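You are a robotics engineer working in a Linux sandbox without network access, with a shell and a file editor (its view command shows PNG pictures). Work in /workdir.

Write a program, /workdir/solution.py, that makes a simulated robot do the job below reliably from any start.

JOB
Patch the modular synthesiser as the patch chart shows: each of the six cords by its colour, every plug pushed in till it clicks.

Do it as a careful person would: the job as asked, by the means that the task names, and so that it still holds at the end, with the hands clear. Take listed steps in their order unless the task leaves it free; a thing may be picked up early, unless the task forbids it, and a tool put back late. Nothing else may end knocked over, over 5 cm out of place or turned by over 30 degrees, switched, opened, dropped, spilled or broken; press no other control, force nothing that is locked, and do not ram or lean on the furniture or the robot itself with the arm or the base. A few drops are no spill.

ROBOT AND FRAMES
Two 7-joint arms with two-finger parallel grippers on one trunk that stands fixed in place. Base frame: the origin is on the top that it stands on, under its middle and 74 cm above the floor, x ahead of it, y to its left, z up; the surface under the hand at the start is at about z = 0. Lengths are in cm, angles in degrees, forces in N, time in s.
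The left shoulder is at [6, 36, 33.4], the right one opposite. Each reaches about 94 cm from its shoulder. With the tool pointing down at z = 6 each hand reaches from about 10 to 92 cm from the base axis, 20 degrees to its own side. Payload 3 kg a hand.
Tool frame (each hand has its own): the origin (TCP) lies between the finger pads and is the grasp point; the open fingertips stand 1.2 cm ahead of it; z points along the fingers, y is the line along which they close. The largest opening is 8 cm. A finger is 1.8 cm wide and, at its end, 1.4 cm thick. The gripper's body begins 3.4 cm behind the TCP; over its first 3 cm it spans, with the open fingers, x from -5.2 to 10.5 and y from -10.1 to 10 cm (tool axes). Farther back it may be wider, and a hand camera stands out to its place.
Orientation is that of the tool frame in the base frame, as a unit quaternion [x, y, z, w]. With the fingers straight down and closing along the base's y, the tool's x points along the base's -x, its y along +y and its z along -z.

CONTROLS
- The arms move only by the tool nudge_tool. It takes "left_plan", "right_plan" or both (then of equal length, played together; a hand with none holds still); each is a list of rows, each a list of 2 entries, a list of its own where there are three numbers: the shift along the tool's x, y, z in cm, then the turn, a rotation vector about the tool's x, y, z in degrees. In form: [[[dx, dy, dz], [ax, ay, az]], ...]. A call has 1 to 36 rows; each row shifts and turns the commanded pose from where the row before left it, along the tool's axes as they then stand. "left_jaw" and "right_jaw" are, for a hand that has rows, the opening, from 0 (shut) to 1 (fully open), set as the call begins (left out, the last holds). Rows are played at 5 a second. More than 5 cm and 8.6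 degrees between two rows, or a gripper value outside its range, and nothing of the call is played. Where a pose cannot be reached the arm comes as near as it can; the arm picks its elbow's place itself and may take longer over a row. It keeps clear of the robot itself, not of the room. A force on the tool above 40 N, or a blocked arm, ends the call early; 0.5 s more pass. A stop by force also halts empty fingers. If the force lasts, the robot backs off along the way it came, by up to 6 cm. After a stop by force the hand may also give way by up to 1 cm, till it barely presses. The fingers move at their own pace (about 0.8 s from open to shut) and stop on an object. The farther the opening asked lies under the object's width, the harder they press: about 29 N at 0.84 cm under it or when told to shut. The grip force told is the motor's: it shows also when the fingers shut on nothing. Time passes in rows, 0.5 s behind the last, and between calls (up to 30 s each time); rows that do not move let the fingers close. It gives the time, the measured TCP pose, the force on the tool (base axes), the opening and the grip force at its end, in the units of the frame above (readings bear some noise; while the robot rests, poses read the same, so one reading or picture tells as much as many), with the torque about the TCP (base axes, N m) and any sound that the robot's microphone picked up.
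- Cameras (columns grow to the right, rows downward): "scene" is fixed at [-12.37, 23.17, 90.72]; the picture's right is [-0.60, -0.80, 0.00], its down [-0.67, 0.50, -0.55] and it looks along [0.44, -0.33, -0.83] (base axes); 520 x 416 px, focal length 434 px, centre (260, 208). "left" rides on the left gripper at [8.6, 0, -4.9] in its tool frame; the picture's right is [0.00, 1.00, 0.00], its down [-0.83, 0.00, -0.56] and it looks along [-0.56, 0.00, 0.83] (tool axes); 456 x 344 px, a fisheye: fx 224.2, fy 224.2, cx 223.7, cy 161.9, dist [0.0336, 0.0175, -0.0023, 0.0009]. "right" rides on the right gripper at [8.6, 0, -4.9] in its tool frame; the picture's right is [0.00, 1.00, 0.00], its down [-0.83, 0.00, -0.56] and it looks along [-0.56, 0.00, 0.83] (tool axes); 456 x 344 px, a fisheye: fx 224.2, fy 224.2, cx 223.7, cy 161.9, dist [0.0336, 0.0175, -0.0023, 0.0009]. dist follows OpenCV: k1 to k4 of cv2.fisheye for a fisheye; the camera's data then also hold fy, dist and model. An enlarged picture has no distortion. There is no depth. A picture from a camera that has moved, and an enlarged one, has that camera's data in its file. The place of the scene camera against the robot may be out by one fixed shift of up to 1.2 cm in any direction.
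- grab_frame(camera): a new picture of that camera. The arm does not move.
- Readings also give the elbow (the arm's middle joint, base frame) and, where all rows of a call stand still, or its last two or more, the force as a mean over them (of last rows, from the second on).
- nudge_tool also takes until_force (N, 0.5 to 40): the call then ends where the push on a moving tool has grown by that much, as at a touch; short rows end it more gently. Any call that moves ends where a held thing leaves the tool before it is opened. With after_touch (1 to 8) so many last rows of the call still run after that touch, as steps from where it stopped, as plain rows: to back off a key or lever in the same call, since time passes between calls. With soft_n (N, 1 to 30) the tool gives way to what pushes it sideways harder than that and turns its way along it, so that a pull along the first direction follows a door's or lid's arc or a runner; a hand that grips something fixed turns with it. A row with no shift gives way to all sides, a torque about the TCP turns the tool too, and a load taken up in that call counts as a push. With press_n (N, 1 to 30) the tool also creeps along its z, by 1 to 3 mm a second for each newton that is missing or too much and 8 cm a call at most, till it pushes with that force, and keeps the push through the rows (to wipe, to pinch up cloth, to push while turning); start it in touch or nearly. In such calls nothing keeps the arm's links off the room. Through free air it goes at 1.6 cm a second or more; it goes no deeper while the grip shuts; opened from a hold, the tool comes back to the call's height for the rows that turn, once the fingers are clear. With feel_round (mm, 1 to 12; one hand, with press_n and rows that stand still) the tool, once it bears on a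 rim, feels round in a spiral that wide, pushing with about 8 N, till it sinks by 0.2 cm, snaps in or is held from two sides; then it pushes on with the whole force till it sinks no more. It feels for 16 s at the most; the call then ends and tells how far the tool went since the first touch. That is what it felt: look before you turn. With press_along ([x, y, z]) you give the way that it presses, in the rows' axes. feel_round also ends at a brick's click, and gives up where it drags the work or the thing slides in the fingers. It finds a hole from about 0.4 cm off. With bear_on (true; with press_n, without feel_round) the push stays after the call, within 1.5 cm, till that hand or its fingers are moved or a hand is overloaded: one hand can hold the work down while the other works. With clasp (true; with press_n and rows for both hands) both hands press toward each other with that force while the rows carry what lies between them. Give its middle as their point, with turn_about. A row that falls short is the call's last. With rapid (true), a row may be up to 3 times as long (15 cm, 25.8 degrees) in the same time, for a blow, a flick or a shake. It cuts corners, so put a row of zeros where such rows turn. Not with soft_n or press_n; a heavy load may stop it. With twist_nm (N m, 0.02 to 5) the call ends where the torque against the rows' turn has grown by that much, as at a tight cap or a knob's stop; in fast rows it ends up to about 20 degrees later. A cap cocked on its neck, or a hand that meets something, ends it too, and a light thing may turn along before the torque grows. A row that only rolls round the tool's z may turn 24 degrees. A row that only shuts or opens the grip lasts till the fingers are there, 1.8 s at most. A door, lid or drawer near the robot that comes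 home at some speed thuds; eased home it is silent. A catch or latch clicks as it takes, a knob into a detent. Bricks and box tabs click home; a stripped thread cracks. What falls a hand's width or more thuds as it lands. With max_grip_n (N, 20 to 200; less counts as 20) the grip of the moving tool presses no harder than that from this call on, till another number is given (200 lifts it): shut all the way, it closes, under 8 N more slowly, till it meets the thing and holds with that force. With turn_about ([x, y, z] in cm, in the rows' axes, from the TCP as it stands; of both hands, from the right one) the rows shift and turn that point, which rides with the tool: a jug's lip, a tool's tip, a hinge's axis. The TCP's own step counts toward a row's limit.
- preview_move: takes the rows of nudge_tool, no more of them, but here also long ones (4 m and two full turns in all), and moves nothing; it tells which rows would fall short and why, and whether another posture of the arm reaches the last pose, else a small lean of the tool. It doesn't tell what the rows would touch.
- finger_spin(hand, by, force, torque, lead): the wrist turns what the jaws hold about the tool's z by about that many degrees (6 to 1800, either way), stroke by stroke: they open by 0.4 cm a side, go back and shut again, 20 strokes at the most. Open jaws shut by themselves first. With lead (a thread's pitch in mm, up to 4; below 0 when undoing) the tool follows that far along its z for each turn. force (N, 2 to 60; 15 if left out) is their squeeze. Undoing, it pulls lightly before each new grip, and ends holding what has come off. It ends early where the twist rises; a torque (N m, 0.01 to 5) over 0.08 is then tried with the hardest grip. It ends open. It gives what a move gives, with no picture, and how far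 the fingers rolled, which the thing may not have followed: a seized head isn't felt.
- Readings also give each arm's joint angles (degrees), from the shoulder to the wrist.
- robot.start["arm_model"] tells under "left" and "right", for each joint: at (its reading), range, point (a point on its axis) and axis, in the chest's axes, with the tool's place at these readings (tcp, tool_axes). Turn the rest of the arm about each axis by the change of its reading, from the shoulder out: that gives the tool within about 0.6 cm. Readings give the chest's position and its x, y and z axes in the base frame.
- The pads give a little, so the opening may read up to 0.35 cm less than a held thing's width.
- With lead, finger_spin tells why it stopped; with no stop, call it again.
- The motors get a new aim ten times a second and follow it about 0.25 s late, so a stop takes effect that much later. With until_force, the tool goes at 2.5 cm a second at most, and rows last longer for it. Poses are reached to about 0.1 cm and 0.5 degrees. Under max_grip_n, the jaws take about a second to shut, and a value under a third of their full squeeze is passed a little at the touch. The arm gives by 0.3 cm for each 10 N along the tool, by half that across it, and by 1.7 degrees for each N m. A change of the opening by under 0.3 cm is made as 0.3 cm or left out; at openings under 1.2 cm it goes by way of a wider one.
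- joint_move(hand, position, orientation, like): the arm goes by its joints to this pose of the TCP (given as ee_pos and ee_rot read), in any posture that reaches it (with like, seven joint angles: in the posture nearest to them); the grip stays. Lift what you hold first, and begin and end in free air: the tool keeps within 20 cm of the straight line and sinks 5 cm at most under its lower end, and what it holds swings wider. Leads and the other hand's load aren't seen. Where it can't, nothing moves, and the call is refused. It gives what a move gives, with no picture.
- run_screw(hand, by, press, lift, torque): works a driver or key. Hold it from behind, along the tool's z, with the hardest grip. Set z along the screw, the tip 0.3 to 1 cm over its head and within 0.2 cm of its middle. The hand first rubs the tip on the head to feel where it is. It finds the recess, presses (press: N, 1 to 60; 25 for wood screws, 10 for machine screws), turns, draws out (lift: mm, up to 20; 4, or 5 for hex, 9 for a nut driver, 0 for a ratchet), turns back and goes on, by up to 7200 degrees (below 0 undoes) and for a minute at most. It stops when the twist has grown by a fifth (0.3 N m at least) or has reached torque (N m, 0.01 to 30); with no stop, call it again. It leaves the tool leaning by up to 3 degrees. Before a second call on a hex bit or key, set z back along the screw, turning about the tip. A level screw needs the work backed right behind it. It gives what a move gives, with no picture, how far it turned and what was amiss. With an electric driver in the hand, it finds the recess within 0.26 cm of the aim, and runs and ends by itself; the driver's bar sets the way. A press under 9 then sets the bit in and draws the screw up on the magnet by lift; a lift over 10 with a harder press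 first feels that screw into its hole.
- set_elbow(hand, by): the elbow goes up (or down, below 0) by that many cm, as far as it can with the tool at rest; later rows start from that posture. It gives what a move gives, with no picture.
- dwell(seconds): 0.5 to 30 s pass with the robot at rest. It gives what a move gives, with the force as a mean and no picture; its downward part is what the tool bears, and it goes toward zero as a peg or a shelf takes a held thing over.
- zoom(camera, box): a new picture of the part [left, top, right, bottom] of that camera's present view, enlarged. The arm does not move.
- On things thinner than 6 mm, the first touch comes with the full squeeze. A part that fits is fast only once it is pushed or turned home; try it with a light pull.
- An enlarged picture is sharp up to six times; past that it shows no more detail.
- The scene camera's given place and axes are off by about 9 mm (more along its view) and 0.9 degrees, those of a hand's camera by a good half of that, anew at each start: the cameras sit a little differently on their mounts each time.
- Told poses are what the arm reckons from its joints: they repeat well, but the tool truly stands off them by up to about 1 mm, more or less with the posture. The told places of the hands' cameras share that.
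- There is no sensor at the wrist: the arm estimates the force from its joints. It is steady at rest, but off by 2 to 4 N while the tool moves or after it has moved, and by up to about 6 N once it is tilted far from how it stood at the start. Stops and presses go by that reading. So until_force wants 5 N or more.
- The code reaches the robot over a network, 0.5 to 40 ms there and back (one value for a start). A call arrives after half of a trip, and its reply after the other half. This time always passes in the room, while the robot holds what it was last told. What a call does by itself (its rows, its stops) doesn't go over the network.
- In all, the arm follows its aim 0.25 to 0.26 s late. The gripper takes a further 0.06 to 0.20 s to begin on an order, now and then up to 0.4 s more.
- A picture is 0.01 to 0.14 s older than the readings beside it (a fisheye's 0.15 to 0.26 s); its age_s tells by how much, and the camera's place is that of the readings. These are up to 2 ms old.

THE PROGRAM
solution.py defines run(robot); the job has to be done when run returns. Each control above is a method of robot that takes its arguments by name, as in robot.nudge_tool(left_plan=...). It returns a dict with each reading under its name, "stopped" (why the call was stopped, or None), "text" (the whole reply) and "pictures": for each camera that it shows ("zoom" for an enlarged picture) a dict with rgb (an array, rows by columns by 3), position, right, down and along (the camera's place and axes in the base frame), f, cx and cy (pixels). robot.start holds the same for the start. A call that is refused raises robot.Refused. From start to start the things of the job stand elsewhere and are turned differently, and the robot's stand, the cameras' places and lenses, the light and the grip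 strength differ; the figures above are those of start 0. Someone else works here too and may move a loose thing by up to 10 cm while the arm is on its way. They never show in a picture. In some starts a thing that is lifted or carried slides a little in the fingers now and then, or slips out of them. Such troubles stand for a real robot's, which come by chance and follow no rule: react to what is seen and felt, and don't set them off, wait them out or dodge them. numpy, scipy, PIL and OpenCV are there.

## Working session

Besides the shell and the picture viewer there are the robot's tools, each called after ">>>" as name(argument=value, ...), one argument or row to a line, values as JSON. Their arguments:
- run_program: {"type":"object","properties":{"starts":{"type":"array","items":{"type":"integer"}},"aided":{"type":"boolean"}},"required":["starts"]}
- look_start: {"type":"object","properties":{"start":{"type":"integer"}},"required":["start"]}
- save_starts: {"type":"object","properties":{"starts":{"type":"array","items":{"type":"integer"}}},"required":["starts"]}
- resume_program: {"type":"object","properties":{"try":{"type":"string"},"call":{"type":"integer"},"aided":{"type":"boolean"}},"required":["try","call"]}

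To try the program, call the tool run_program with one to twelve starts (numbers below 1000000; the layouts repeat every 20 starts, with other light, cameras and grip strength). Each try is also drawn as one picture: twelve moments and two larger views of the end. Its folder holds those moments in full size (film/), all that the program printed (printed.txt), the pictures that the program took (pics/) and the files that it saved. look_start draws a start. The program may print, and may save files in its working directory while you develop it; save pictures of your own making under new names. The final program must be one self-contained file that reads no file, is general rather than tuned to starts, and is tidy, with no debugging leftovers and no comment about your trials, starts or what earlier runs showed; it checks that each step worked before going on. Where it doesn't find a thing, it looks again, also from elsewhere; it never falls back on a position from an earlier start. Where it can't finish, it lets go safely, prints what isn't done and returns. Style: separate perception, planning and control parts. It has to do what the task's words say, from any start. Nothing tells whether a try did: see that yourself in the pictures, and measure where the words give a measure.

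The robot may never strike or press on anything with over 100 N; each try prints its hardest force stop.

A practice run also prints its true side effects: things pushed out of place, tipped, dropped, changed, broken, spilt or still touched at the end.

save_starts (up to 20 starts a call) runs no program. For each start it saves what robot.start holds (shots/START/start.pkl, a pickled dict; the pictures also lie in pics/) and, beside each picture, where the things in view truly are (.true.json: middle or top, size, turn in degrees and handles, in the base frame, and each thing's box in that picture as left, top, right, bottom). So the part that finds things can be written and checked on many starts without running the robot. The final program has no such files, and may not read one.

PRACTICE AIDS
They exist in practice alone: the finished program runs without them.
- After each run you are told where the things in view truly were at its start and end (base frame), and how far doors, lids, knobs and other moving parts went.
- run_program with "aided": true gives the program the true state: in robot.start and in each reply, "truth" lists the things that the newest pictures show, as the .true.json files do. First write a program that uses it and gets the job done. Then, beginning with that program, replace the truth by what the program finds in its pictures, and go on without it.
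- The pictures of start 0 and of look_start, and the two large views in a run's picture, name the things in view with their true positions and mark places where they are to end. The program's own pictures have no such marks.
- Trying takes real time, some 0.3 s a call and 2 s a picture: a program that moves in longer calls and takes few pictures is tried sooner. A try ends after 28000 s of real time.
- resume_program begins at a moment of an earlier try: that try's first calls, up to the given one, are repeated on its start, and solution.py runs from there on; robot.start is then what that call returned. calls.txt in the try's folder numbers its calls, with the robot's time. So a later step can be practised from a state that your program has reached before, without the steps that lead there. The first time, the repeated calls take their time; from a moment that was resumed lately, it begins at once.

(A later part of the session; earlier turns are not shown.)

```bash
cd /workdir; ls dev dev/src; wc -l dev/src/*.py solution.py
```

```text
dev:
ba.py
build.sh
ch0.py
dl.py
e1.py
e2.py
e3.py
e4.py
e5.py
e6.py
e7.py
ed.py
geo.py
ins.py
k1.py
kin.py
layouts.pkl
lg.sh
lib.py
mock.py
mont.py
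notlie.py
nw.py
p1.py
p2.py
pl.sh
seq.py
show.py
sm.sh
sol.py
sol_old.py
src
src_023
src_024
t1.py
t10.py
t11.py
t12.py
t13.py
t14.py
t15.py
t16.py
t17.py
t18.py
t19.py
t2.py
t20.py
t21.py
t22.py
t3.py
t4.py
t5.py
t6.py
t7.py
t8.py
t9.py
tf.py
x.py

dev/src:
10_base.py
20_see.py
30_plan.py
40_ctrl.py
50_task.py
   160 dev/src/10_base.py
   467 dev/src/20_see.py
   597 dev/src/30_plan.py
   152 dev/src/40_ctrl.py
   702 dev/src/50_task.py
  2078 solution.py
  4156 total
```

```bash
cd /workdir; cat dev/src/50_task.py
```

```text
def in_tool(view, tool):
    """A view with its camera given in a tool's frame."""
    return view.placed(inverse(tool) @ view.pose)


class Job:
    """Leads the robot through the job and keeps what is known of it."""

    def __init__(self, robot):
        self.rig, self.motion = Rig(robot), Motion(robot.start)
        self.world, self.planner, self.troubles = self.motion.world, None, (Mishap, robot.Refused)
        self.panels, self.patch = {}, {}
        self.seated, self.hints, self.held, self.pulled = {}, {}, None, 0
        self.seen, self.failures = dict.fromkeys(CORD_COLOURS, UNSEEN), {colour: [] for colour in CORD_COLOURS}

    # ---------------------------------------------------------------------------- getting about

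    def follow(self, hand, joints, pose=None, rule=None):
        """Takes an arm to a posture by a free way; False if none is found."""
        rig = self.rig
        ways = (self.motion.route(hand, rig.joints(hand), joints, rig.width(hand), rig.postures(), rule) for _ in range(3))
        way = next(filter(None, ways), None)
        if way is None:
            log('   NOWAY', hand, rig.joints(hand).tolist(), joints.round(1).tolist(), rig.joints(OTHER[hand]).tolist())  #DBG
            return False
        poses = self.motion.arms[hand].forward(np.array(way))[0]
        if pose is not None:
            poses[-1] = pose
        for pose, joints in zip(poses, way):
            self.swing(hand, pose, joints)
        return True

    def travel(self, hand, joints, pose=None, rule=None):
        """The same, but it has to arrive; the other arm makes room if need be, unless it holds something."""
        other_is_free = not self.held or self.held[0] == hand
        if not (self.follow(hand, joints, pose, rule)
                or other_is_free and self.follow(OTHER[hand], PARKED[OTHER[hand]]) and self.follow(hand, joints, pose, rule)):
            raise Mishap(f"no free way for the {hand} arm")

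    def swing(self, hand, pose, joints, halvings=3):
        """A joint move; one that the robot refuses is halved, and its last bit is made on a straight line."""
        rig = self.rig
        if rig.swing(hand, pose, joints):
            return
        if not halvings:
            self.motion.shunned[hand].append(joints)
            return rig.move(hand, pose, step=2.0)
        middle = (rig.joints(hand) + joints) / 2
        self.swing(hand, self.motion.arms[hand].forward(middle[None])[0][0], middle, halvings - 1)
        self.swing(hand, pose, joints, halvings - 1)

    def lift(self, hand, *targets):
        """Leads a hand gently up through targets; where a cord catches it, slips out sideways and goes on from there."""
        rig = self.rig
        if not rig.go(hand, *targets, step=1.0, until_force=TUG):
            return
        for x, y in ((0, 0), (-7, 0), (0, 8), (0, -16), (7, 8)):
            here = rig.pose(hand)
            log('   TUG', hand, origin(here), rig.force(hand), x, y)  #DBG
            aside = lifted(here @ shift(x, y), here[2, 3] - 2)
            if (x or y) and aside[2, 3] > LOOP_HEIGHT and self.motion.fits(aside, PICK_OPENING):
                rig.go(hand, shift(z=-2) @ here, aside, step=1.0, until_force=TUG)
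            if not rig.go(hand, lifted(rig.pose(hand), targets[-1][2, 3]), targets[-1], step=1.0, until_force=TUG):
                return
        raise Mishap(f"a cord holds the {hand} hand back")

    def rise(self, hand, height=OUT_OF_LOOPS):
        if self.rig.pose(hand)[2, 3] < height - 1:
            self.lift(hand, lifted(self.rig.pose(hand), height))

    def enter(self, chain, rule=None):
        self.travel(chain.hand, chain.joints[0], chain.poses[0], rule)

    def park(self, hand):
        if np.abs(self.rig.joints(hand) - PARKED[hand]).max() > 5:
            self.travel(hand, PARKED[hand])

    def viewpoint(self, hand, target, distance, direction=UP, spread=15):
        rig = self.rig
        return self.motion.viewpoint(hand, rig.mount(hand), np.asarray(target, float), distance, direction, spread, rig.postures())

    def watch(self, target, distance, direction=UP, spread=15):
        """Brings whichever camera can do it best to look at a target, and returns its hand."""
        for _ in range(2):
            chain = min((self.viewpoint(hand, target, distance, direction, spread) for hand in HANDS),
                        key=lambda chain: chain.cost)
            if chain.cost < 6:
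                break
            for hand in HANDS:
                self.park(hand)
        if np.isinf(chain.cost):
            raise Mishap("no camera can get there")
        self.enter(chain)
        return chain.hand

    # ---------------------------------------------------------------------------- the survey

    def survey(self):
        """Finds the synthesiser, the chart and the cords, and calibrates both cameras on the jacks."""
        rig, world = self.rig, self.world
        for hand in HANDS:
            rig.move(hand, lifted(rig.pose(hand), max(HANGING, rig.pose(hand)[2, 3])), step=4.5, opening=8)
        extents = [self.motion.arms[hand].spheres(rig.joints(hand)[None], 8) for hand in HANDS]
        left, right = (max(FENCE_LEAST, (abs(centres[0, :, 1]) + radii)[BELOW_ELBOW].max() + 1) for centres, radii in extents)
        world.fence(left, -right)
        world.put("unseen things", shift(40), (25, 90, 14))
        world.put("unseen chart", shift(68), (22, 90, 31))
        panel, chart = self.find_furniture()
        middle = origin(panel)[1]
        world.drop("unseen")
        world.fence(max(FENCE_LEAST, middle + FENCE_ASIDE), min(-FENCE_LEAST, middle - FENCE_ASIDE))
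        world.put("synth case", panel @ shift(z=-PANEL_HEIGHT / 2), CASE_HALF + (PANEL_HEIGHT / 2 + 0.3,))
        world.put("synth knobs", panel @ shift(KNOB_ROW), (1.3, MODULE_MIDDLES[0] + 1.3, 1.9))
        self.put_chart(chart)
        for side in (1, -1):
            world.put(f"unseen corner {side}", panel @ shift(44, side * 61), (25, 25, 7))
        self.planner = Planner(self.motion, panel)
        for hand, side in zip(HANDS, (1, -1)):
            for x in (-16, 6):
                self.spot(hand, carry(panel, (x, side * 30, -PANEL_HEIGHT)), 17)
        for hand in HANDS:
            self.park(OTHER[hand])
            self.calibrate(hand)
        self.planner.panel = self.panels["left"]
        self.read(chart)

    def find_furniture(self):
        rig, views, panel, chart = self.rig, [], None, None
        for x, y in ((28, 30), (34, 14), (24, 40)):
            for hand, side in zip(HANDS, (1, -1)):
                chain = self.viewpoint(hand, (x, side * y, 0), 52)
                if np.isfinite(chain.cost):
                    self.enter(chain)
            for hand in HANDS:
                views.append(rig.look(hand, tag='survey'))
                rig.casts[hand] = colour_cast(views[-1], plane(np.eye(4), np.arange(10, 55), np.arange(-45, 45)))
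            panel, chart = find_panel(views), find_chart(views)
            if panel is not None and chart is not None:
                return panel, chart
        raise Mishap("the synthesiser or its chart is not to be seen")

    def put_chart(self, chart):
        self.world.put("chart", chart @ shift(CHART_HEIGHT / 2, 0, -3), (CHART_HEIGHT / 2, CHART_HALF_WIDTH, 3), 1.5)

    def calibrate(self, hand):
        """Looks at the jacks with the hand rolled and shifted, to learn how its camera really sits."""
        rig, panel = self.rig, self.planner.panel
        for _ in range(3):
            y, yaw, side = self.motion.rng.uniform([-12, -180, -1], [12, 180, 1], (150, 3)).T
            base, aside = (panel @ shift(-2, y + sign * 6.5 * np.sign(side), 11) @ turn("z", yaw) @ DOWNWARD for sign in (1, -1))
            poses = [base @ turn("z", roll) for roll in (-75, 0, 75)] + [aside @ turn("z", 20)]
            chain = self.motion.best(hand, poses, abs(y + 6.5 * np.sign(side)) / 12, 8, rig.joints(hand))
            if np.isinf(chain.cost):
                continue
            self.enter(chain)
            views = []
            for pose in chain.poses:
                if views:
                    rig.move(hand, pose)
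                views.append(rig.look(hand, origin(lifted(pose, PANEL_HEIGHT)), 12, tag='cal'))
            found = calibrate(views, panel)
            if found:
                rig.corrections[hand], self.panels[hand] = found
                return
        raise Mishap(f"the {hand} camera could not be calibrated")

    def read(self, chart):
        """Reads from the chart which jacks each cord joins."""
        for distance, aside in ((42, 0), (36, 0.35), (46, -0.35), (34, 0)):
            target = carry(chart, (17, 0, 0))
            hand = self.watch(target, distance, chart[:3, 2] + 0.3 * UP + aside * chart[:3, 1])
            view = self.rig.look(hand, target, 24, tag='chart')
            found = find_chart([view])
            if found is not None:
                chart = refine_chart(view, found)[0]
                self.patch = read_chart(view, chart) or {}
                if self.patch:
                    log('patch', self.patch)  #DBG
                    return self.put_chart(chart)
        raise Mishap("the chart could not be read")

    # ---------------------------------------------------------------------------- finding plugs

    def table_points(self, middle, radius):
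        """A raster of places round a point where a plug could lie."""
        span = np.arange(-radius, radius, 0.2)
        points = plane(shift(middle[0], middle[1], BARREL_RADIUS), span, span).reshape(-1, 3)
        return points[self.world.distance(points, ("table", "fence", "unseen")) > 0.5]

    def spot(self, hand, middle, radius):
        """Notes the plugs and cords that a hand's camera sees lying round a point."""
        view, points = self.rig.look(hand, middle, radius, tag='spot'), self.table_points(middle, 1.2 * radius)

        def merged(found, known, apart):
            found = found[self.motion.in_sight(view.eye, origin(found), {})]
            kept = (length(origin(known) - middle) > 0.7 * radius) & (nearest(origin(known), origin(found)) > apart)
            return np.concatenate([found, known[kept]])

        for colour, known in self.seen.items():
            self.seen[colour] = Seen(*map(merged, look_for_cord(view, colour, points), known, (2.5, 1.5, 1.5, 1.5)))
        log('  known', {c: ([(origin(p)[:2].round(1).tolist(), round(float(heading(p[:3, 2])))) for p in s.plugs], len(s.pieces), len(s.marks), len(s.blobs)) for c, s in self.seen.items()})  #DBG

    def forget(self, colour, place):
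        """Drops what was seen of a cord, but for a place at which to look for it."""
        self.seen[colour], self.hints[colour] = UNSEEN, place * [1, 1, 0]

    def locate(self, colour):
        """Looks for a cord's plugs where it was last; failing that, along the cord or all over the table."""
        seen, zones = self.seen[colour], list(carry(self.planner.panel, [(x, y, -PANEL_HEIGHT) for x, y in SEARCH_ZONES]))
        places = [origin(poses).mean(0) for poses in (seen.plugs[:len(self.open_jacks(colour))], seen.pieces) if len(poses)]
        self.forget(colour, np.mean(places, 0) if places else self.hints.get(colour, zones[0]))
        zones = sorted(zones + [self.hints[colour]], key=lambda zone: length(zone - self.hints[colour]))
        followed = 0
        while zones and not len(self.seen[colour].plugs) and followed < 2:
            places = origin(self.seen[colour].pieces)
            if len(places):
                zone = places[length(places - places.mean(0)).argmax()] if followed else places.mean(0)
                followed += 1
            else:
                zone = zones.pop(0)
            try:
                self.spot(self.watch(zone, 40), zone, 17)
            except Mishap as mishap:
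                self.report("Looking for the cord", mishap)

    def open_jacks(self, colour):
        return [jack for jack in self.patch.get(colour, (None, None)) if jack not in self.seated]

    def scene(self, colour):
        """What the planner has to know for one cord."""
        def gathered(part, colours):
            return origin(np.concatenate([getattr(self.seen[name], part) for name in colours] + [UNSEEN.marks]))

        jacks, seen, others = self.open_jacks(colour), self.seen[colour], set(CORD_COLOURS) - {colour}
        anchor = next((self.planner.anchor(jack) for jack in self.patch[colour] if jack in self.seated), None)
        return Scene(seen._replace(plugs=seen.plugs[:len(jacks)]), jacks, anchor, self.seated, gathered("marks", others),
                     gathered("marks", others & set(self.seated.values())), gathered("blobs", CORD_COLOURS),
                     self.failures[colour], self.rig.postures())

    # ---------------------------------------------------------------------------- picking up and laying down

    def sight(self, colour, hand, thing, is_cord):
        """A close view of a plug or piece of cord, and where it lies by that view."""
        middle = carry(thing, (0, 0, 0 if is_cord else -BARREL_LENGTH / 2))
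        view, points = self.rig.look(hand, middle, 5.5, tag='pick'), self.table_points(middle, 4)
        if is_cord:
            pieces = find_cord(view, tint(view, colour), points - (BARREL_RADIUS - CORD_RADIUS) * UP)
            found = [piece @ turn("x", way) for piece in pieces for way in (0, 180)]
        else:
            found = find_plugs(view, tint(view, colour), points)
        found = [pose for pose in found if length(origin(pose) - origin(thing)) < 2.5 and pose[:3, 2] @ thing[:3, 2] > 0.88]
        if not found:
            raise Mishap("it does not lie where it did")
        found = min(found, key=lambda pose: length(origin(pose) - origin(thing)))
        return view, frame(origin(found), found[:3, 2], UP)

    def approach(self, colour, hand, grasp):
        """Looks at a thing sidelong and from close above; returns its pose, and the tool's for grasping it."""
        self.rig.note = dict(colour=colour, part=grasp.part, thing=grasp.thing)  #DBG
        is_cord = grasp.part == "cord"
        first, thing = self.sight(colour, hand, grasp.thing, is_cord)
        self.rig.move(hand, thing @ grasp.hold @ shift(z=-3.5), opening=grasp.opening)
        second, thing = self.sight(colour, hand, thing, is_cord)
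        if is_cord:
            return thing, thing @ grasp.hold
        plug, share = fit_plug([first, second], colour, thing, (0.25, 0.35, 0.4, 6, 8))
        plug = plug if share > LEAST_SHARE else thing
        along = (0, 0, min(carry(grasp.hold, (0, 0, 0.8))[2], -0.4))
        level = frame(carry(plug, along), plug[:3, 2] * [1, 1, 0], UP) @ at(np.negative(along))
        tool = lifted(level, BARREL_RADIUS) @ grasp.hold
        rise = level[2, 3] - BARREL_RADIUS
        rise = max(rise * (rise > 0.2), 0.2 * cord_under_fingers(second, tool, grasp.opening))
        log('  pick', colour, hand, origin(plug), 'pitch', np.degrees(np.arcsin(plug[2, 2])).round(1), 'rise', round(rise, 2), 'share', round(share, 2), 'vs planned', origin(plug) - origin(grasp.thing), true_plug(self.rig, colour, plug))  #DBG
< truncated lines 276-390 >
        self.last_view = view  #DBG
        return frame(carry(panel, JACKS[jack]), -UP, facing)

    def insert(self, colour, hand, jack, grip, facing):
        """Puts the held plug into the jack and pushes it home; where it doesn't click, clears the way and tries again."""
        rig = self.rig
        seat = frame(carry(self.panels[hand], JACKS[jack]), -UP, facing) @ inverse(grip)
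        rig.move(hand, shift(z=6) @ seat, step=2.5)
        rig.move(hand, shift(z=AIM_HEIGHT) @ seat, step=1.2, until_force=15)
        self.check_hold(hand)
        rig.note = dict(colour=colour, holder=hand, grip=grip, jack=jack, seated=dict(self.seated))  #DBG
        plug = self.aim(hand, jack, facing)
        self.measure(colour, hand, [in_tool(self.last_view, rig.pose(hand))], grip)  #DBG
        for reach in (0, 1.0, 1.6):
            if reach:
                self.sweep(hand, plug @ TAKE, reach)
            home = self.push_home(hand, plug, grip)
            log('  RESULT', colour, jack, hand, home, rig.state['time_s'])  #DBG
            if home:
                self.seat(jack, colour)
                self.rise(hand)
                return self.park(hand)
            self.draw_out(hand, shift(z=2 * CORD_RADIUS) @ plug @ TAKE)
            self.check_hold(hand)
            grip = inverse(TAKE)
        raise Mishap("the plug does not click")

    def seat(self, jack, colour):
        self.seated[jack] = colour
        self.world.put(f"plug {jack}", at(self.planner.mouth(jack) + 1.9 * UP), (0, 0, 1.6), BARREL_RADIUS)

    def unseat(self, jack):
        del self.seated[jack]
        self.pulled += 1
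        self.world.drop(f"plug {jack}")

    def push_home(self, hand, plug, grip):
        """Brings the held plug into its jack, pushes and lets go; tells whether it clicked."""
        rig, seat, clicks = self.rig, plug @ inverse(grip), self.rig.clicks
        self.find_hole(hand, seat)
        if rig.clicks == clicks:
            self.push(hand, seat, (14, 19, 24))
        if rig.clicks == clicks:
            self.depth(hand, seat)
        self.let_go(hand, LOOSE_OPENING)
        if rig.clicks == clicks:
            self.push_by_shoulder(hand, plug)
        if rig.clicks > clicks:
            self.press_on(hand)
        return rig.clicks > clicks

    def press_on(self, hand):
        """Takes a fresh hold of a plug that has clicked, and presses it the last bit of its way."""
        rig = self.rig
        rig.grip(hand, 0)
        if self.grips(hand, "barrel") or self.grips(hand, "sleeve"):
            rig.press(hand, 18)
            rig.press(hand, 4)
        rig.grip(hand, LOOSE_OPENING)

    def depth(self, hand, seat):
        """How far the pin is in its jack, as long as the plug stands upright in it."""
        offset = origin(self.rig.pose(hand)) - origin(seat)
        log('  peck', offset[2].round(2), offset[:2], self.rig.force(hand))  #DBG
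        if length(offset[:2]) > 0.55 and offset[2] < PIN_LENGTH - 0.3:
            raise Mishap("the plug keels over")
        return PIN_LENGTH - offset[2]

    def find_hole(self, hand, seat):
        """Lowers the pin gently into the jack; where it meets the rim, feels round for the hole."""
        rig = self.rig
        for x, feel in ((0, 3), (0.3, 5), (-0.3, 5)):
            rig.go(hand, shift(z=PIN_LENGTH + 0.6) @ seat @ shift(x), step=0.5)
            rig.go(hand, shift(z=PIN_LENGTH - 0.8) @ seat @ shift(x), step=0.15, until_force=9)
            if self.depth(hand, seat) < 0.35:
                rig.press(hand, 11, feel)
            if self.depth(hand, seat) > 0.35:
                return
            self.check_hold(hand)
        raise Mishap("the pin does not find the hole")

    def push(self, hand, seat, forces):
        """Pushes harder and harder, at last feeling round, till the plug clicks or the fingers slide on past it."""
        rig, clicks = self.rig, self.rig.clicks
        for force, feel in [(force, None) for force in forces] + [(forces[-1], 2)]:
            rig.press(hand, force, feel)
            if rig.clicks > clicks or rig.pose(hand)[2, 3] < seat[2, 3] - 0.25:
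                break
        log('  push', rig.clicks > clicks, rig.force(hand), origin(rig.pose(hand)) - origin(seat))  #DBG
        rig.press(hand, 4)

    def push_by_shoulder(self, hand, plug):
        """Pushes a plug by its sleeve, where the fingertips can't slide past the barrel; False if no plug stands there."""
        rig, seat = self.rig, plug @ shift(z=-BARREL_LENGTH - FINGERTIP)
        rig.move(hand, shift(z=0.8) @ seat, step=1.0, until_force=15)
        width = rig.grip(hand, 0)
        if self.grips(hand, "sleeve"):
            self.push(hand, seat, (14, 20, 25, 29))
        rig.grip(hand, LOOSE_OPENING)
        return width > GRIPPED["sleeve"][0]

    def draw_out(self, hand, tool):
        """Takes a plug that stands in a jack by its barrel and pulls it out, if the fingers find one."""
        rig = self.rig
        rig.move(hand, tool, step=0.7, until_force=15)
        if rig.grip(hand, 0) > GRIPPED["barrel"][0]:
            self.check_hold(hand)
            if rig.go(hand, shift(z=AIM_HEIGHT) @ tool, step=0.15, until_force=32):
                raise Mishap("the plug does not come out")
            self.check_hold(hand)
            self.held = (hand, Grasp(None, SLANTING))

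    def sweep(self, hand, seat, reach):
        """Strokes outward from a jack with the held plug's pin, to push away a cord that lies under the barrel."""
        low = shift(z=PIN_LENGTH + 0.1) @ seat
        for angle in np.arange(0, 360, 60):
            self.rig.go(hand, low, at(carry(turn("z", angle), (reach, 0, 0))) @ low, step=0.4, until_force=8)
        self.rig.go(hand, shift(z=0.5) @ low, step=0.4)

    def reach_plug(self, jack, cord_way):
        """Brings an open hand over a plug that should be in its jack; returns the hand and the plug's pose."""
        chain = min((self.planner.insertion(hand, jack, cord_way, self.seated, astride=True) for hand in HANDS),
                    key=lambda chain: chain.cost)
        if np.isinf(chain.cost):
            raise Mishap(f"no hand can reach {jack}")
        self.park(OTHER[chain.hand])
        self.enter(chain)
        self.rig.move(chain.hand, shift(z=4.5) @ chain.poses[-1], opening=PICK_OPENING)
        return chain.hand, self.aim(chain.hand, jack, chain.poses[-1][:3, 0])

    def unplug(self, colour):
        """Pulls out the one plug of a cord whose other end is out of reach, and lays it down."""
        jack = next(jack for jack in self.patch[colour] if jack in self.seated)
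        log('UNPLUG', colour, jack)  #DBG
        self.failures[colour].append(self.hints[colour])
        self.forget(colour, self.hints[colour])
        hand, plug = self.reach_plug(jack, unit((self.hints[colour] - self.planner.mouth(jack)) * [1, 1, 0]))
        self.draw_out(hand, plug @ TAKE)
        self.unseat(jack)
        self.recover(colour)

    # ---------------------------------------------------------------------------- when a step fails

    def report(self, what, mishap):
        log('MISHAP', what, mishap, self.rig.state['time_s'])  #DBG
        if 1: return  #DBG
        print(f"{what}: {mishap}.")

    def back_off(self, hand):
        """Opens a hand that carries nothing, and draws it back from whatever it is close to."""
        rig = self.rig
        rig.grip(hand, max(rig.width(hand), PICK_OPENING))
        place = origin(rig.pose(hand))
        if self.world.distance(place) < 6 or length(place - origin(rig.pose(OTHER[hand]))) < 9:
            rig.go(hand, rig.pose(hand) @ shift(z=-7), step=1.5, until_force=15)
        if place[2] < OVER_PLUGS + 1 and rig.pose(hand)[2, 2] < -0.5:
            self.rise(hand)

    def put_down(self, colour):
        """Lifts what a hand holds clear and lays it out on the table."""
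        rig, (hand, grasp), scene = self.rig, self.held, self.scene(colour)
        if not self.grips(hand, grasp.part):
            grasp = Grasp(None, shift(x=2) @ GIVE)
        self.park(OTHER[hand])
        self.rise(hand, HANGING if scene.anchor is None else OVER_PLUGS + 4)
        staging = self.planner.staging(hand, grasp, rig.joints(hand), scene, EASY)
        if np.isinf(staging.cost):
            raise Mishap("there is no place to lay the cord")
        self.lay(colour, staging, scene.anchor)

    def abandon(self, colour):
        """Lets go of a cord where the hand is, as low as it gets."""
        rig, hand = self.rig, self.held[0]
        if rig.width(hand) > EMPTY:
            rig.go(hand, lifted(rig.pose(hand), 3), step=1.0, until_force=TUG)
        self.forget(colour, origin(rig.pose(hand)))
        self.let_go(hand)

    def recover(self, colour):
        """Leaves both hands empty and clear, with the cord on the table if a hand still has it."""
        for attempt in range(4):
            try:
                if self.held and (attempt > 1 or self.rig.width(self.held[0]) <= EMPTY):
                    self.abandon(colour)
                for hand in HANDS:
                    if not self.held or self.held[0] != hand:
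                        self.back_off(hand)
                return self.held and self.put_down(colour)
            except self.troubles as mishap:
                self.report("Getting clear", mishap)

    # ---------------------------------------------------------------------------- the job

    def advance(self, colour, idle):
        """One step with a cord: plugs in one end, or else gets it to lie where that can be done.

        The more steps have been idle, the more awkward a step may be before an easier way round is sought.
        """
        rig = self.rig
        self.locate(colour)
        scene = self.scene(colour)
        for limit in (EASY + 1.5 * idle, UTMOST, UTMOST) if scene.anchor is None or idle < 5 else ():
            plan = self.planner.transfer(scene, min(limit, UTMOST))
            if plan is not None:
                log('PLAN', colour, round(plan.cost, 1), plan.pick.hand, plan.jack, rig.state['time_s'], '' if plan.landing is None else (origin(plan.landing), heading(plan.landing[:3, 2]).round()))  #DBG
                grip = self.hand_over(colour, plan, self.pick(colour, plan.grasp, plan.pick), scene.anchor)
                taker = plan.take.hand
                self.enter(plan.insertion, leash_to_jack(origin(rig.pose(taker)), scene.anchor, plan.landing))
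                return self.insert(colour, taker, plan.jack, grip, plan.insertion.poses[-1][:3, 0])
            plan = self.planner.restaging(scene, min(limit + 2, UTMOST))
            if plan is not None:
                log('RESTAGE', colour, rig.state['time_s'])  #DBG
                self.pick(colour, *plan[:2])
                return self.lay(colour, plan[2], scene.anchor)
        if scene.anchor is None:
            raise Impasse("no hand can take it")
        self.unplug(colour)

    def connect(self, colour, steps):
        """Works on a cord till both its plugs are in, for so many steps at most."""
        idle = impasses = 0
        for _ in range(steps):
            left = self.open_jacks(colour)
            if not left or impasses == 3:
                return
            try:
                self.advance(colour, idle)
            except self.troubles as mishap:
                impasses += isinstance(mishap, Impasse)
                self.report(f"The {colour} cord", mishap)
                self.recover(colour)
            idle = idle + 1 if self.open_jacks(colour) == left else 0

    def doubtful(self):
        """The jacks in which the cameras don't plainly see the plug that should be there."""
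        panel, covers, holes = self.planner.panel, dict.fromkeys(self.seated, 0.0), set()
        for y, side in ((10, 0.3), (10, -0.4), (-10, 0.4), (-10, -0.3)):
            target = carry(panel, (-3, y, 1.5))
            hand = self.watch(target, 30, panel[:3, :3] @ (-0.7, side, 1), 20)
            self.rig.note = dict(seated=dict(self.seated), panel=self.panels[hand])  #DBG
            view = self.rig.look(hand, target, 12, tag='check')
            for jack, colour in self.seated.items():
                cover, hole = inspect_jack(view, self.panels[hand], jack, colour)
                covers[jack] = max(covers[jack], cover)
                holes |= {jack} if hole else set()
        log('CHECK', {j: round(float(c), 2) for j, c in covers.items()}, holes)  #DBG
        return [jack for jack, cover in covers.items() if cover < 0.35 or jack in holes]

    def feel_for(self, jack):
        """Presses a plug home if it is in its jack, and notes it if not."""
        clicks = self.rig.clicks
        hand, plug = self.reach_plug(jack, self.planner.panel[:3, 0])
        if not self.push_by_shoulder(hand, plug):
            self.forget(self.seated[jack], self.planner.mouth(jack))
            self.unseat(jack)
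        elif self.rig.clicks > clicks:
            self.pulled += 1
            self.press_on(hand)
        self.rise(hand)

    def inspect(self):
        """Looks over the patch and feels for each doubtful plug; for all of them, if more were heard coming out."""
        try:
            for jack in self.doubtful():
                self.feel_for(jack)
            for jack in list(self.seated)[::-1]:
                if self.rig.pops > self.pulled:
                    self.feel_for(jack)
            self.pulled = self.rig.pops
        except self.troubles as mishap:
            self.report("Checking the patch", mishap)
            self.recover(None)

    def withdraw(self):
        for hand in HANDS:
            try:
                self.park(hand)
            except self.troubles as mishap:
                self.report("Parking", mishap)

    def order(self):
        """The cords from the back row to the front, so that no loop falls over an open jack."""
        def key(colour):
            places = np.array([JACKS[jack] for jack in self.patch[colour]])
            return -places[:, 0].sum(), np.ptp(places[:, 1])
        return sorted(self.patch, key=key)

    def undone(self):
        return [colour for colour in CORD_COLOURS if self.open_jacks(colour)]


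GRIPPED = {"barrel": (0.92, 1.24), "sleeve": (0.42, 0.92), "cord": (-1, 0.7)}
EMPTY, PAD_MIDDLE, TUG, LEAST_SHARE = 0.03, 1.85, 11.0, 0.45
SEARCH_ZONES = ((-16, 30), (6, 32), (-16, -30), (6, -32), (-20, 0), (-5, 48), (-5, -48), (14, 0))


def run(robot):
    job = Job(robot)
    t0 = time.time()  #DBG
    try:
        job.survey()
    except job.troubles as mishap:
        job.report("Surveying the table", mishap)
    for steps in (9, 12, 12) if job.patch else ():
        for colour in job.order():
            job.connect(colour, steps)
            log('real', time.time() - t0)  #DBG
        job.inspect()
        if not job.undone():
            break
    job.withdraw()
    print("Not patched: " + ", ".join(job.undone()) if job.undone() else "All six cords are patched.")
```

```bash
cd /workdir; sed -n 274,392p dev/src/50_task.py
```

```text
        rise = max(rise * (rise > 0.2), 0.2 * cord_under_fingers(second, tool, grasp.opening))
        log('  pick', colour, hand, origin(plug), 'pitch', np.degrees(np.arcsin(plug[2, 2])).round(1), 'rise', round(rise, 2), 'share', round(share, 2), 'vs planned', origin(plug) - origin(grasp.thing), true_plug(self.rig, colour, plug))  #DBG
        return plug, shift(z=rise) @ tool

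    def pick(self, colour, grasp, chain):
        """Picks up a lying plug or cord; returns its pose in the tool frame."""
        rig, hand = self.rig, chain.hand
        self.forget(colour, origin(grasp.thing))
        self.failures[colour].append(origin(grasp.thing @ grasp.hold))
        self.park(OTHER[hand])
        self.enter(chain)
        rig.move(hand, chain.poses[1])
        thing, tool = self.approach(colour, hand, grasp)
        rig.move(hand, tool @ shift(z=-1.8))
        rig.go(hand, tool, step=0.4, until_force=12)
        if length(origin(rig.pose(hand)) - origin(tool)) > 0.25:
            raise Mishap("something is in the way of the fingers")
        rig.grip(hand, 0)
        if not (self.grips(hand, grasp.part) or grasp.part == "sleeve" and self.grips(hand, "barrel")):
            raise Mishap("the fingers closed on something else")
        self.held, grip = (hand, grasp), squared_up(inverse(rig.pose(hand)) @ thing)
        self.lift(hand, tool @ shift(z=-2), *chain.poses[3:])
        self.failures[colour].pop()
        return grip

    def lower(self, chain, end):
        """Lets a hanging cord come to rest, then lays it down along a chain."""
        self.rig.call("dwell", seconds=3)
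        self.rig.move(chain.hand, *chain.poses[1:end], step=1.5)

    def lay(self, colour, staging, anchor):
        """Lays the held cord out where its plug can be taken."""
        rig, (hand, grasp), down = self.rig, self.held, staging.poses[-1]
        self.enter(staging, leash(origin(rig.pose(hand)), anchor))
        self.forget(colour, origin(staging.poses[0] if grasp.part == "cord" else down))
        self.lower(staging, -1)
        rig.go(hand, shift(z=0.15) @ down, step=0.6, until_force=12)
        self.let_go(hand)
        self.rise(hand)

    def let_go(self, hand, opening=PICK_OPENING):
        self.rig.grip(hand, opening)
        self.held = None

    def grips(self, hand, part):
        """Whether a hand's opening fits that part of a cord."""
        least, most = GRIPPED[part]
        return least <= self.rig.width(hand) <= most

    def check_hold(self, hand):
        if not self.grips(hand, "barrel"):
            raise Mishap(f"the {hand} hand has lost the barrel")

    # ---------------------------------------------------------------------------- from hand to hand

    def measure(self, colour, hand, views, grip, foreign=()):
        """The held plug's pose in the tool frame by views given in that frame, or as it was if they don't show it."""
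        found, share = fit_plug(views, colour, grip, (0.2, 0.03, 0.35, 0.7, 7), self.rig.width(hand), foreign)
        log('  measured', colour, hand, 'change', origin(inverse(grip) @ found), rotation_vector(inverse(grip) @ found), round(share, 2), true_grip(self.rig, colour, hand, found))  #DBG
        return found if share > LEAST_SHARE else grip

    def hand_over(self, colour, plan, grip, anchor):
        """Passes the plug to the other hand; returns its pose in that hand's frame."""
        rig, giver, taker = self.rig, plan.offer.hand, plan.take.hand
        self.enter(plan.offer, leash(origin(rig.pose(giver)), anchor))
        if plan.landing is not None:
            self.forget(colour, origin(plan.landing))
            self.lower(plan.offer, -1)
        self.check_hold(giver)
        rig.grip(taker, TAKE_OPENING)
        self.enter(plan.take)
        tool = rig.pose(giver)
        middle = carry(tool @ grip, (0, 0, -1))
        rig.note = dict(colour=colour, holder=giver, grip=grip)  #DBG
        views = [in_tool(rig.look(taker, middle, 3, tag='offer'), tool)]
        rig.move(taker, plan.take.poses[1])
        views += [in_tool(rig.look(hand, middle, 3, tag='offer'), tool) for hand in (taker, giver)]
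        self.check_hold(giver)
        grip = self.measure(colour, giver, views, grip, (0, 1))
        slide, pitch = origin(plan.grasp.hold @ grip)[2], rotation_vector(GIVE @ grip)[1]
        log('  offered', origin(GIVE @ grip), round(pitch, 1))  #DBG
        if abs(slide) > 0.65 or not -34 < pitch < 24:
            raise Mishap("the plug sits badly in the fingers")
        aim = grip @ shift(z=-PAD_MIDDLE) @ turn("y", np.clip(pitch, -8, 14) - pitch) @ shift(z=PAD_MIDDLE - slide)
        line_up, take = (tool @ aim @ plan.grasp.hold @ inverse(plan.offer.poses[-2]) @ pose for pose in plan.take.poses[2:4])
        rig.move(taker, between(*plan.take.poses[:2], 0.5), line_up, step=1.5)
        # Fingers that close on those of the giver try again a little farther back.
        for take in take @ shift(z=np.array([0, -0.17, -0.34])):
            rig.move(taker, take, step=0.7, until_force=14, opening=TAKE_OPENING)
            if rig.grip(taker, 0) <= GRIPPED["barrel"][1]:
                break
        self.check_hold(taker)
        grip = squared_up(inverse(rig.pose(taker)) @ tool @ grip)
        self.let_go(giver, 3)
        self.held = (taker, Grasp(None, SLANTING))
        rig.move(giver, plan.offer.poses[-1], step=1.5)
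        rig.note = dict(colour=colour, holder=taker, grip=grip)  #DBG
        views = []
        for pose in (take @ turn("z", -ROLL), take @ turn("z", ROLL)):
            rig.move(taker, pose)
            views.append(in_tool(rig.look(giver, carry(pose @ grip, (0, 0, -1)), 3, tag='held'), rig.pose(taker)))
        views.append(in_tool(rig.look(taker, carry(pose @ grip, (0, 0, -1)), 3, tag='held'), rig.pose(taker)))
        self.check_hold(taker)
        grip = self.measure(colour, taker, views, grip, (0, 1))
        log('  held', origin(grip), rotation_vector(grip))  #DBG
        rig.move(taker, take)
        self.park(giver)
        return grip

    # ---------------------------------------------------------------------------- at the jack

    def aim(self, hand, jack, facing):
        """For a hand that hovers over a jack: the pose of a plug at home in it, with its x axis facing the given way."""
        panel = self.panels[hand]
        view = self.rig.look(hand, carry(panel, JACKS[jack]) + 1.5 * UP, 5.5, tag='aim')
        panel, shows = refine_panel(view, panel, jack, self.seated)
        log('  aim', jack, shows)  #DBG
        self.last_view = view  #DBG
        return frame(carry(panel, JACKS[jack]), -UP, facing)
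```

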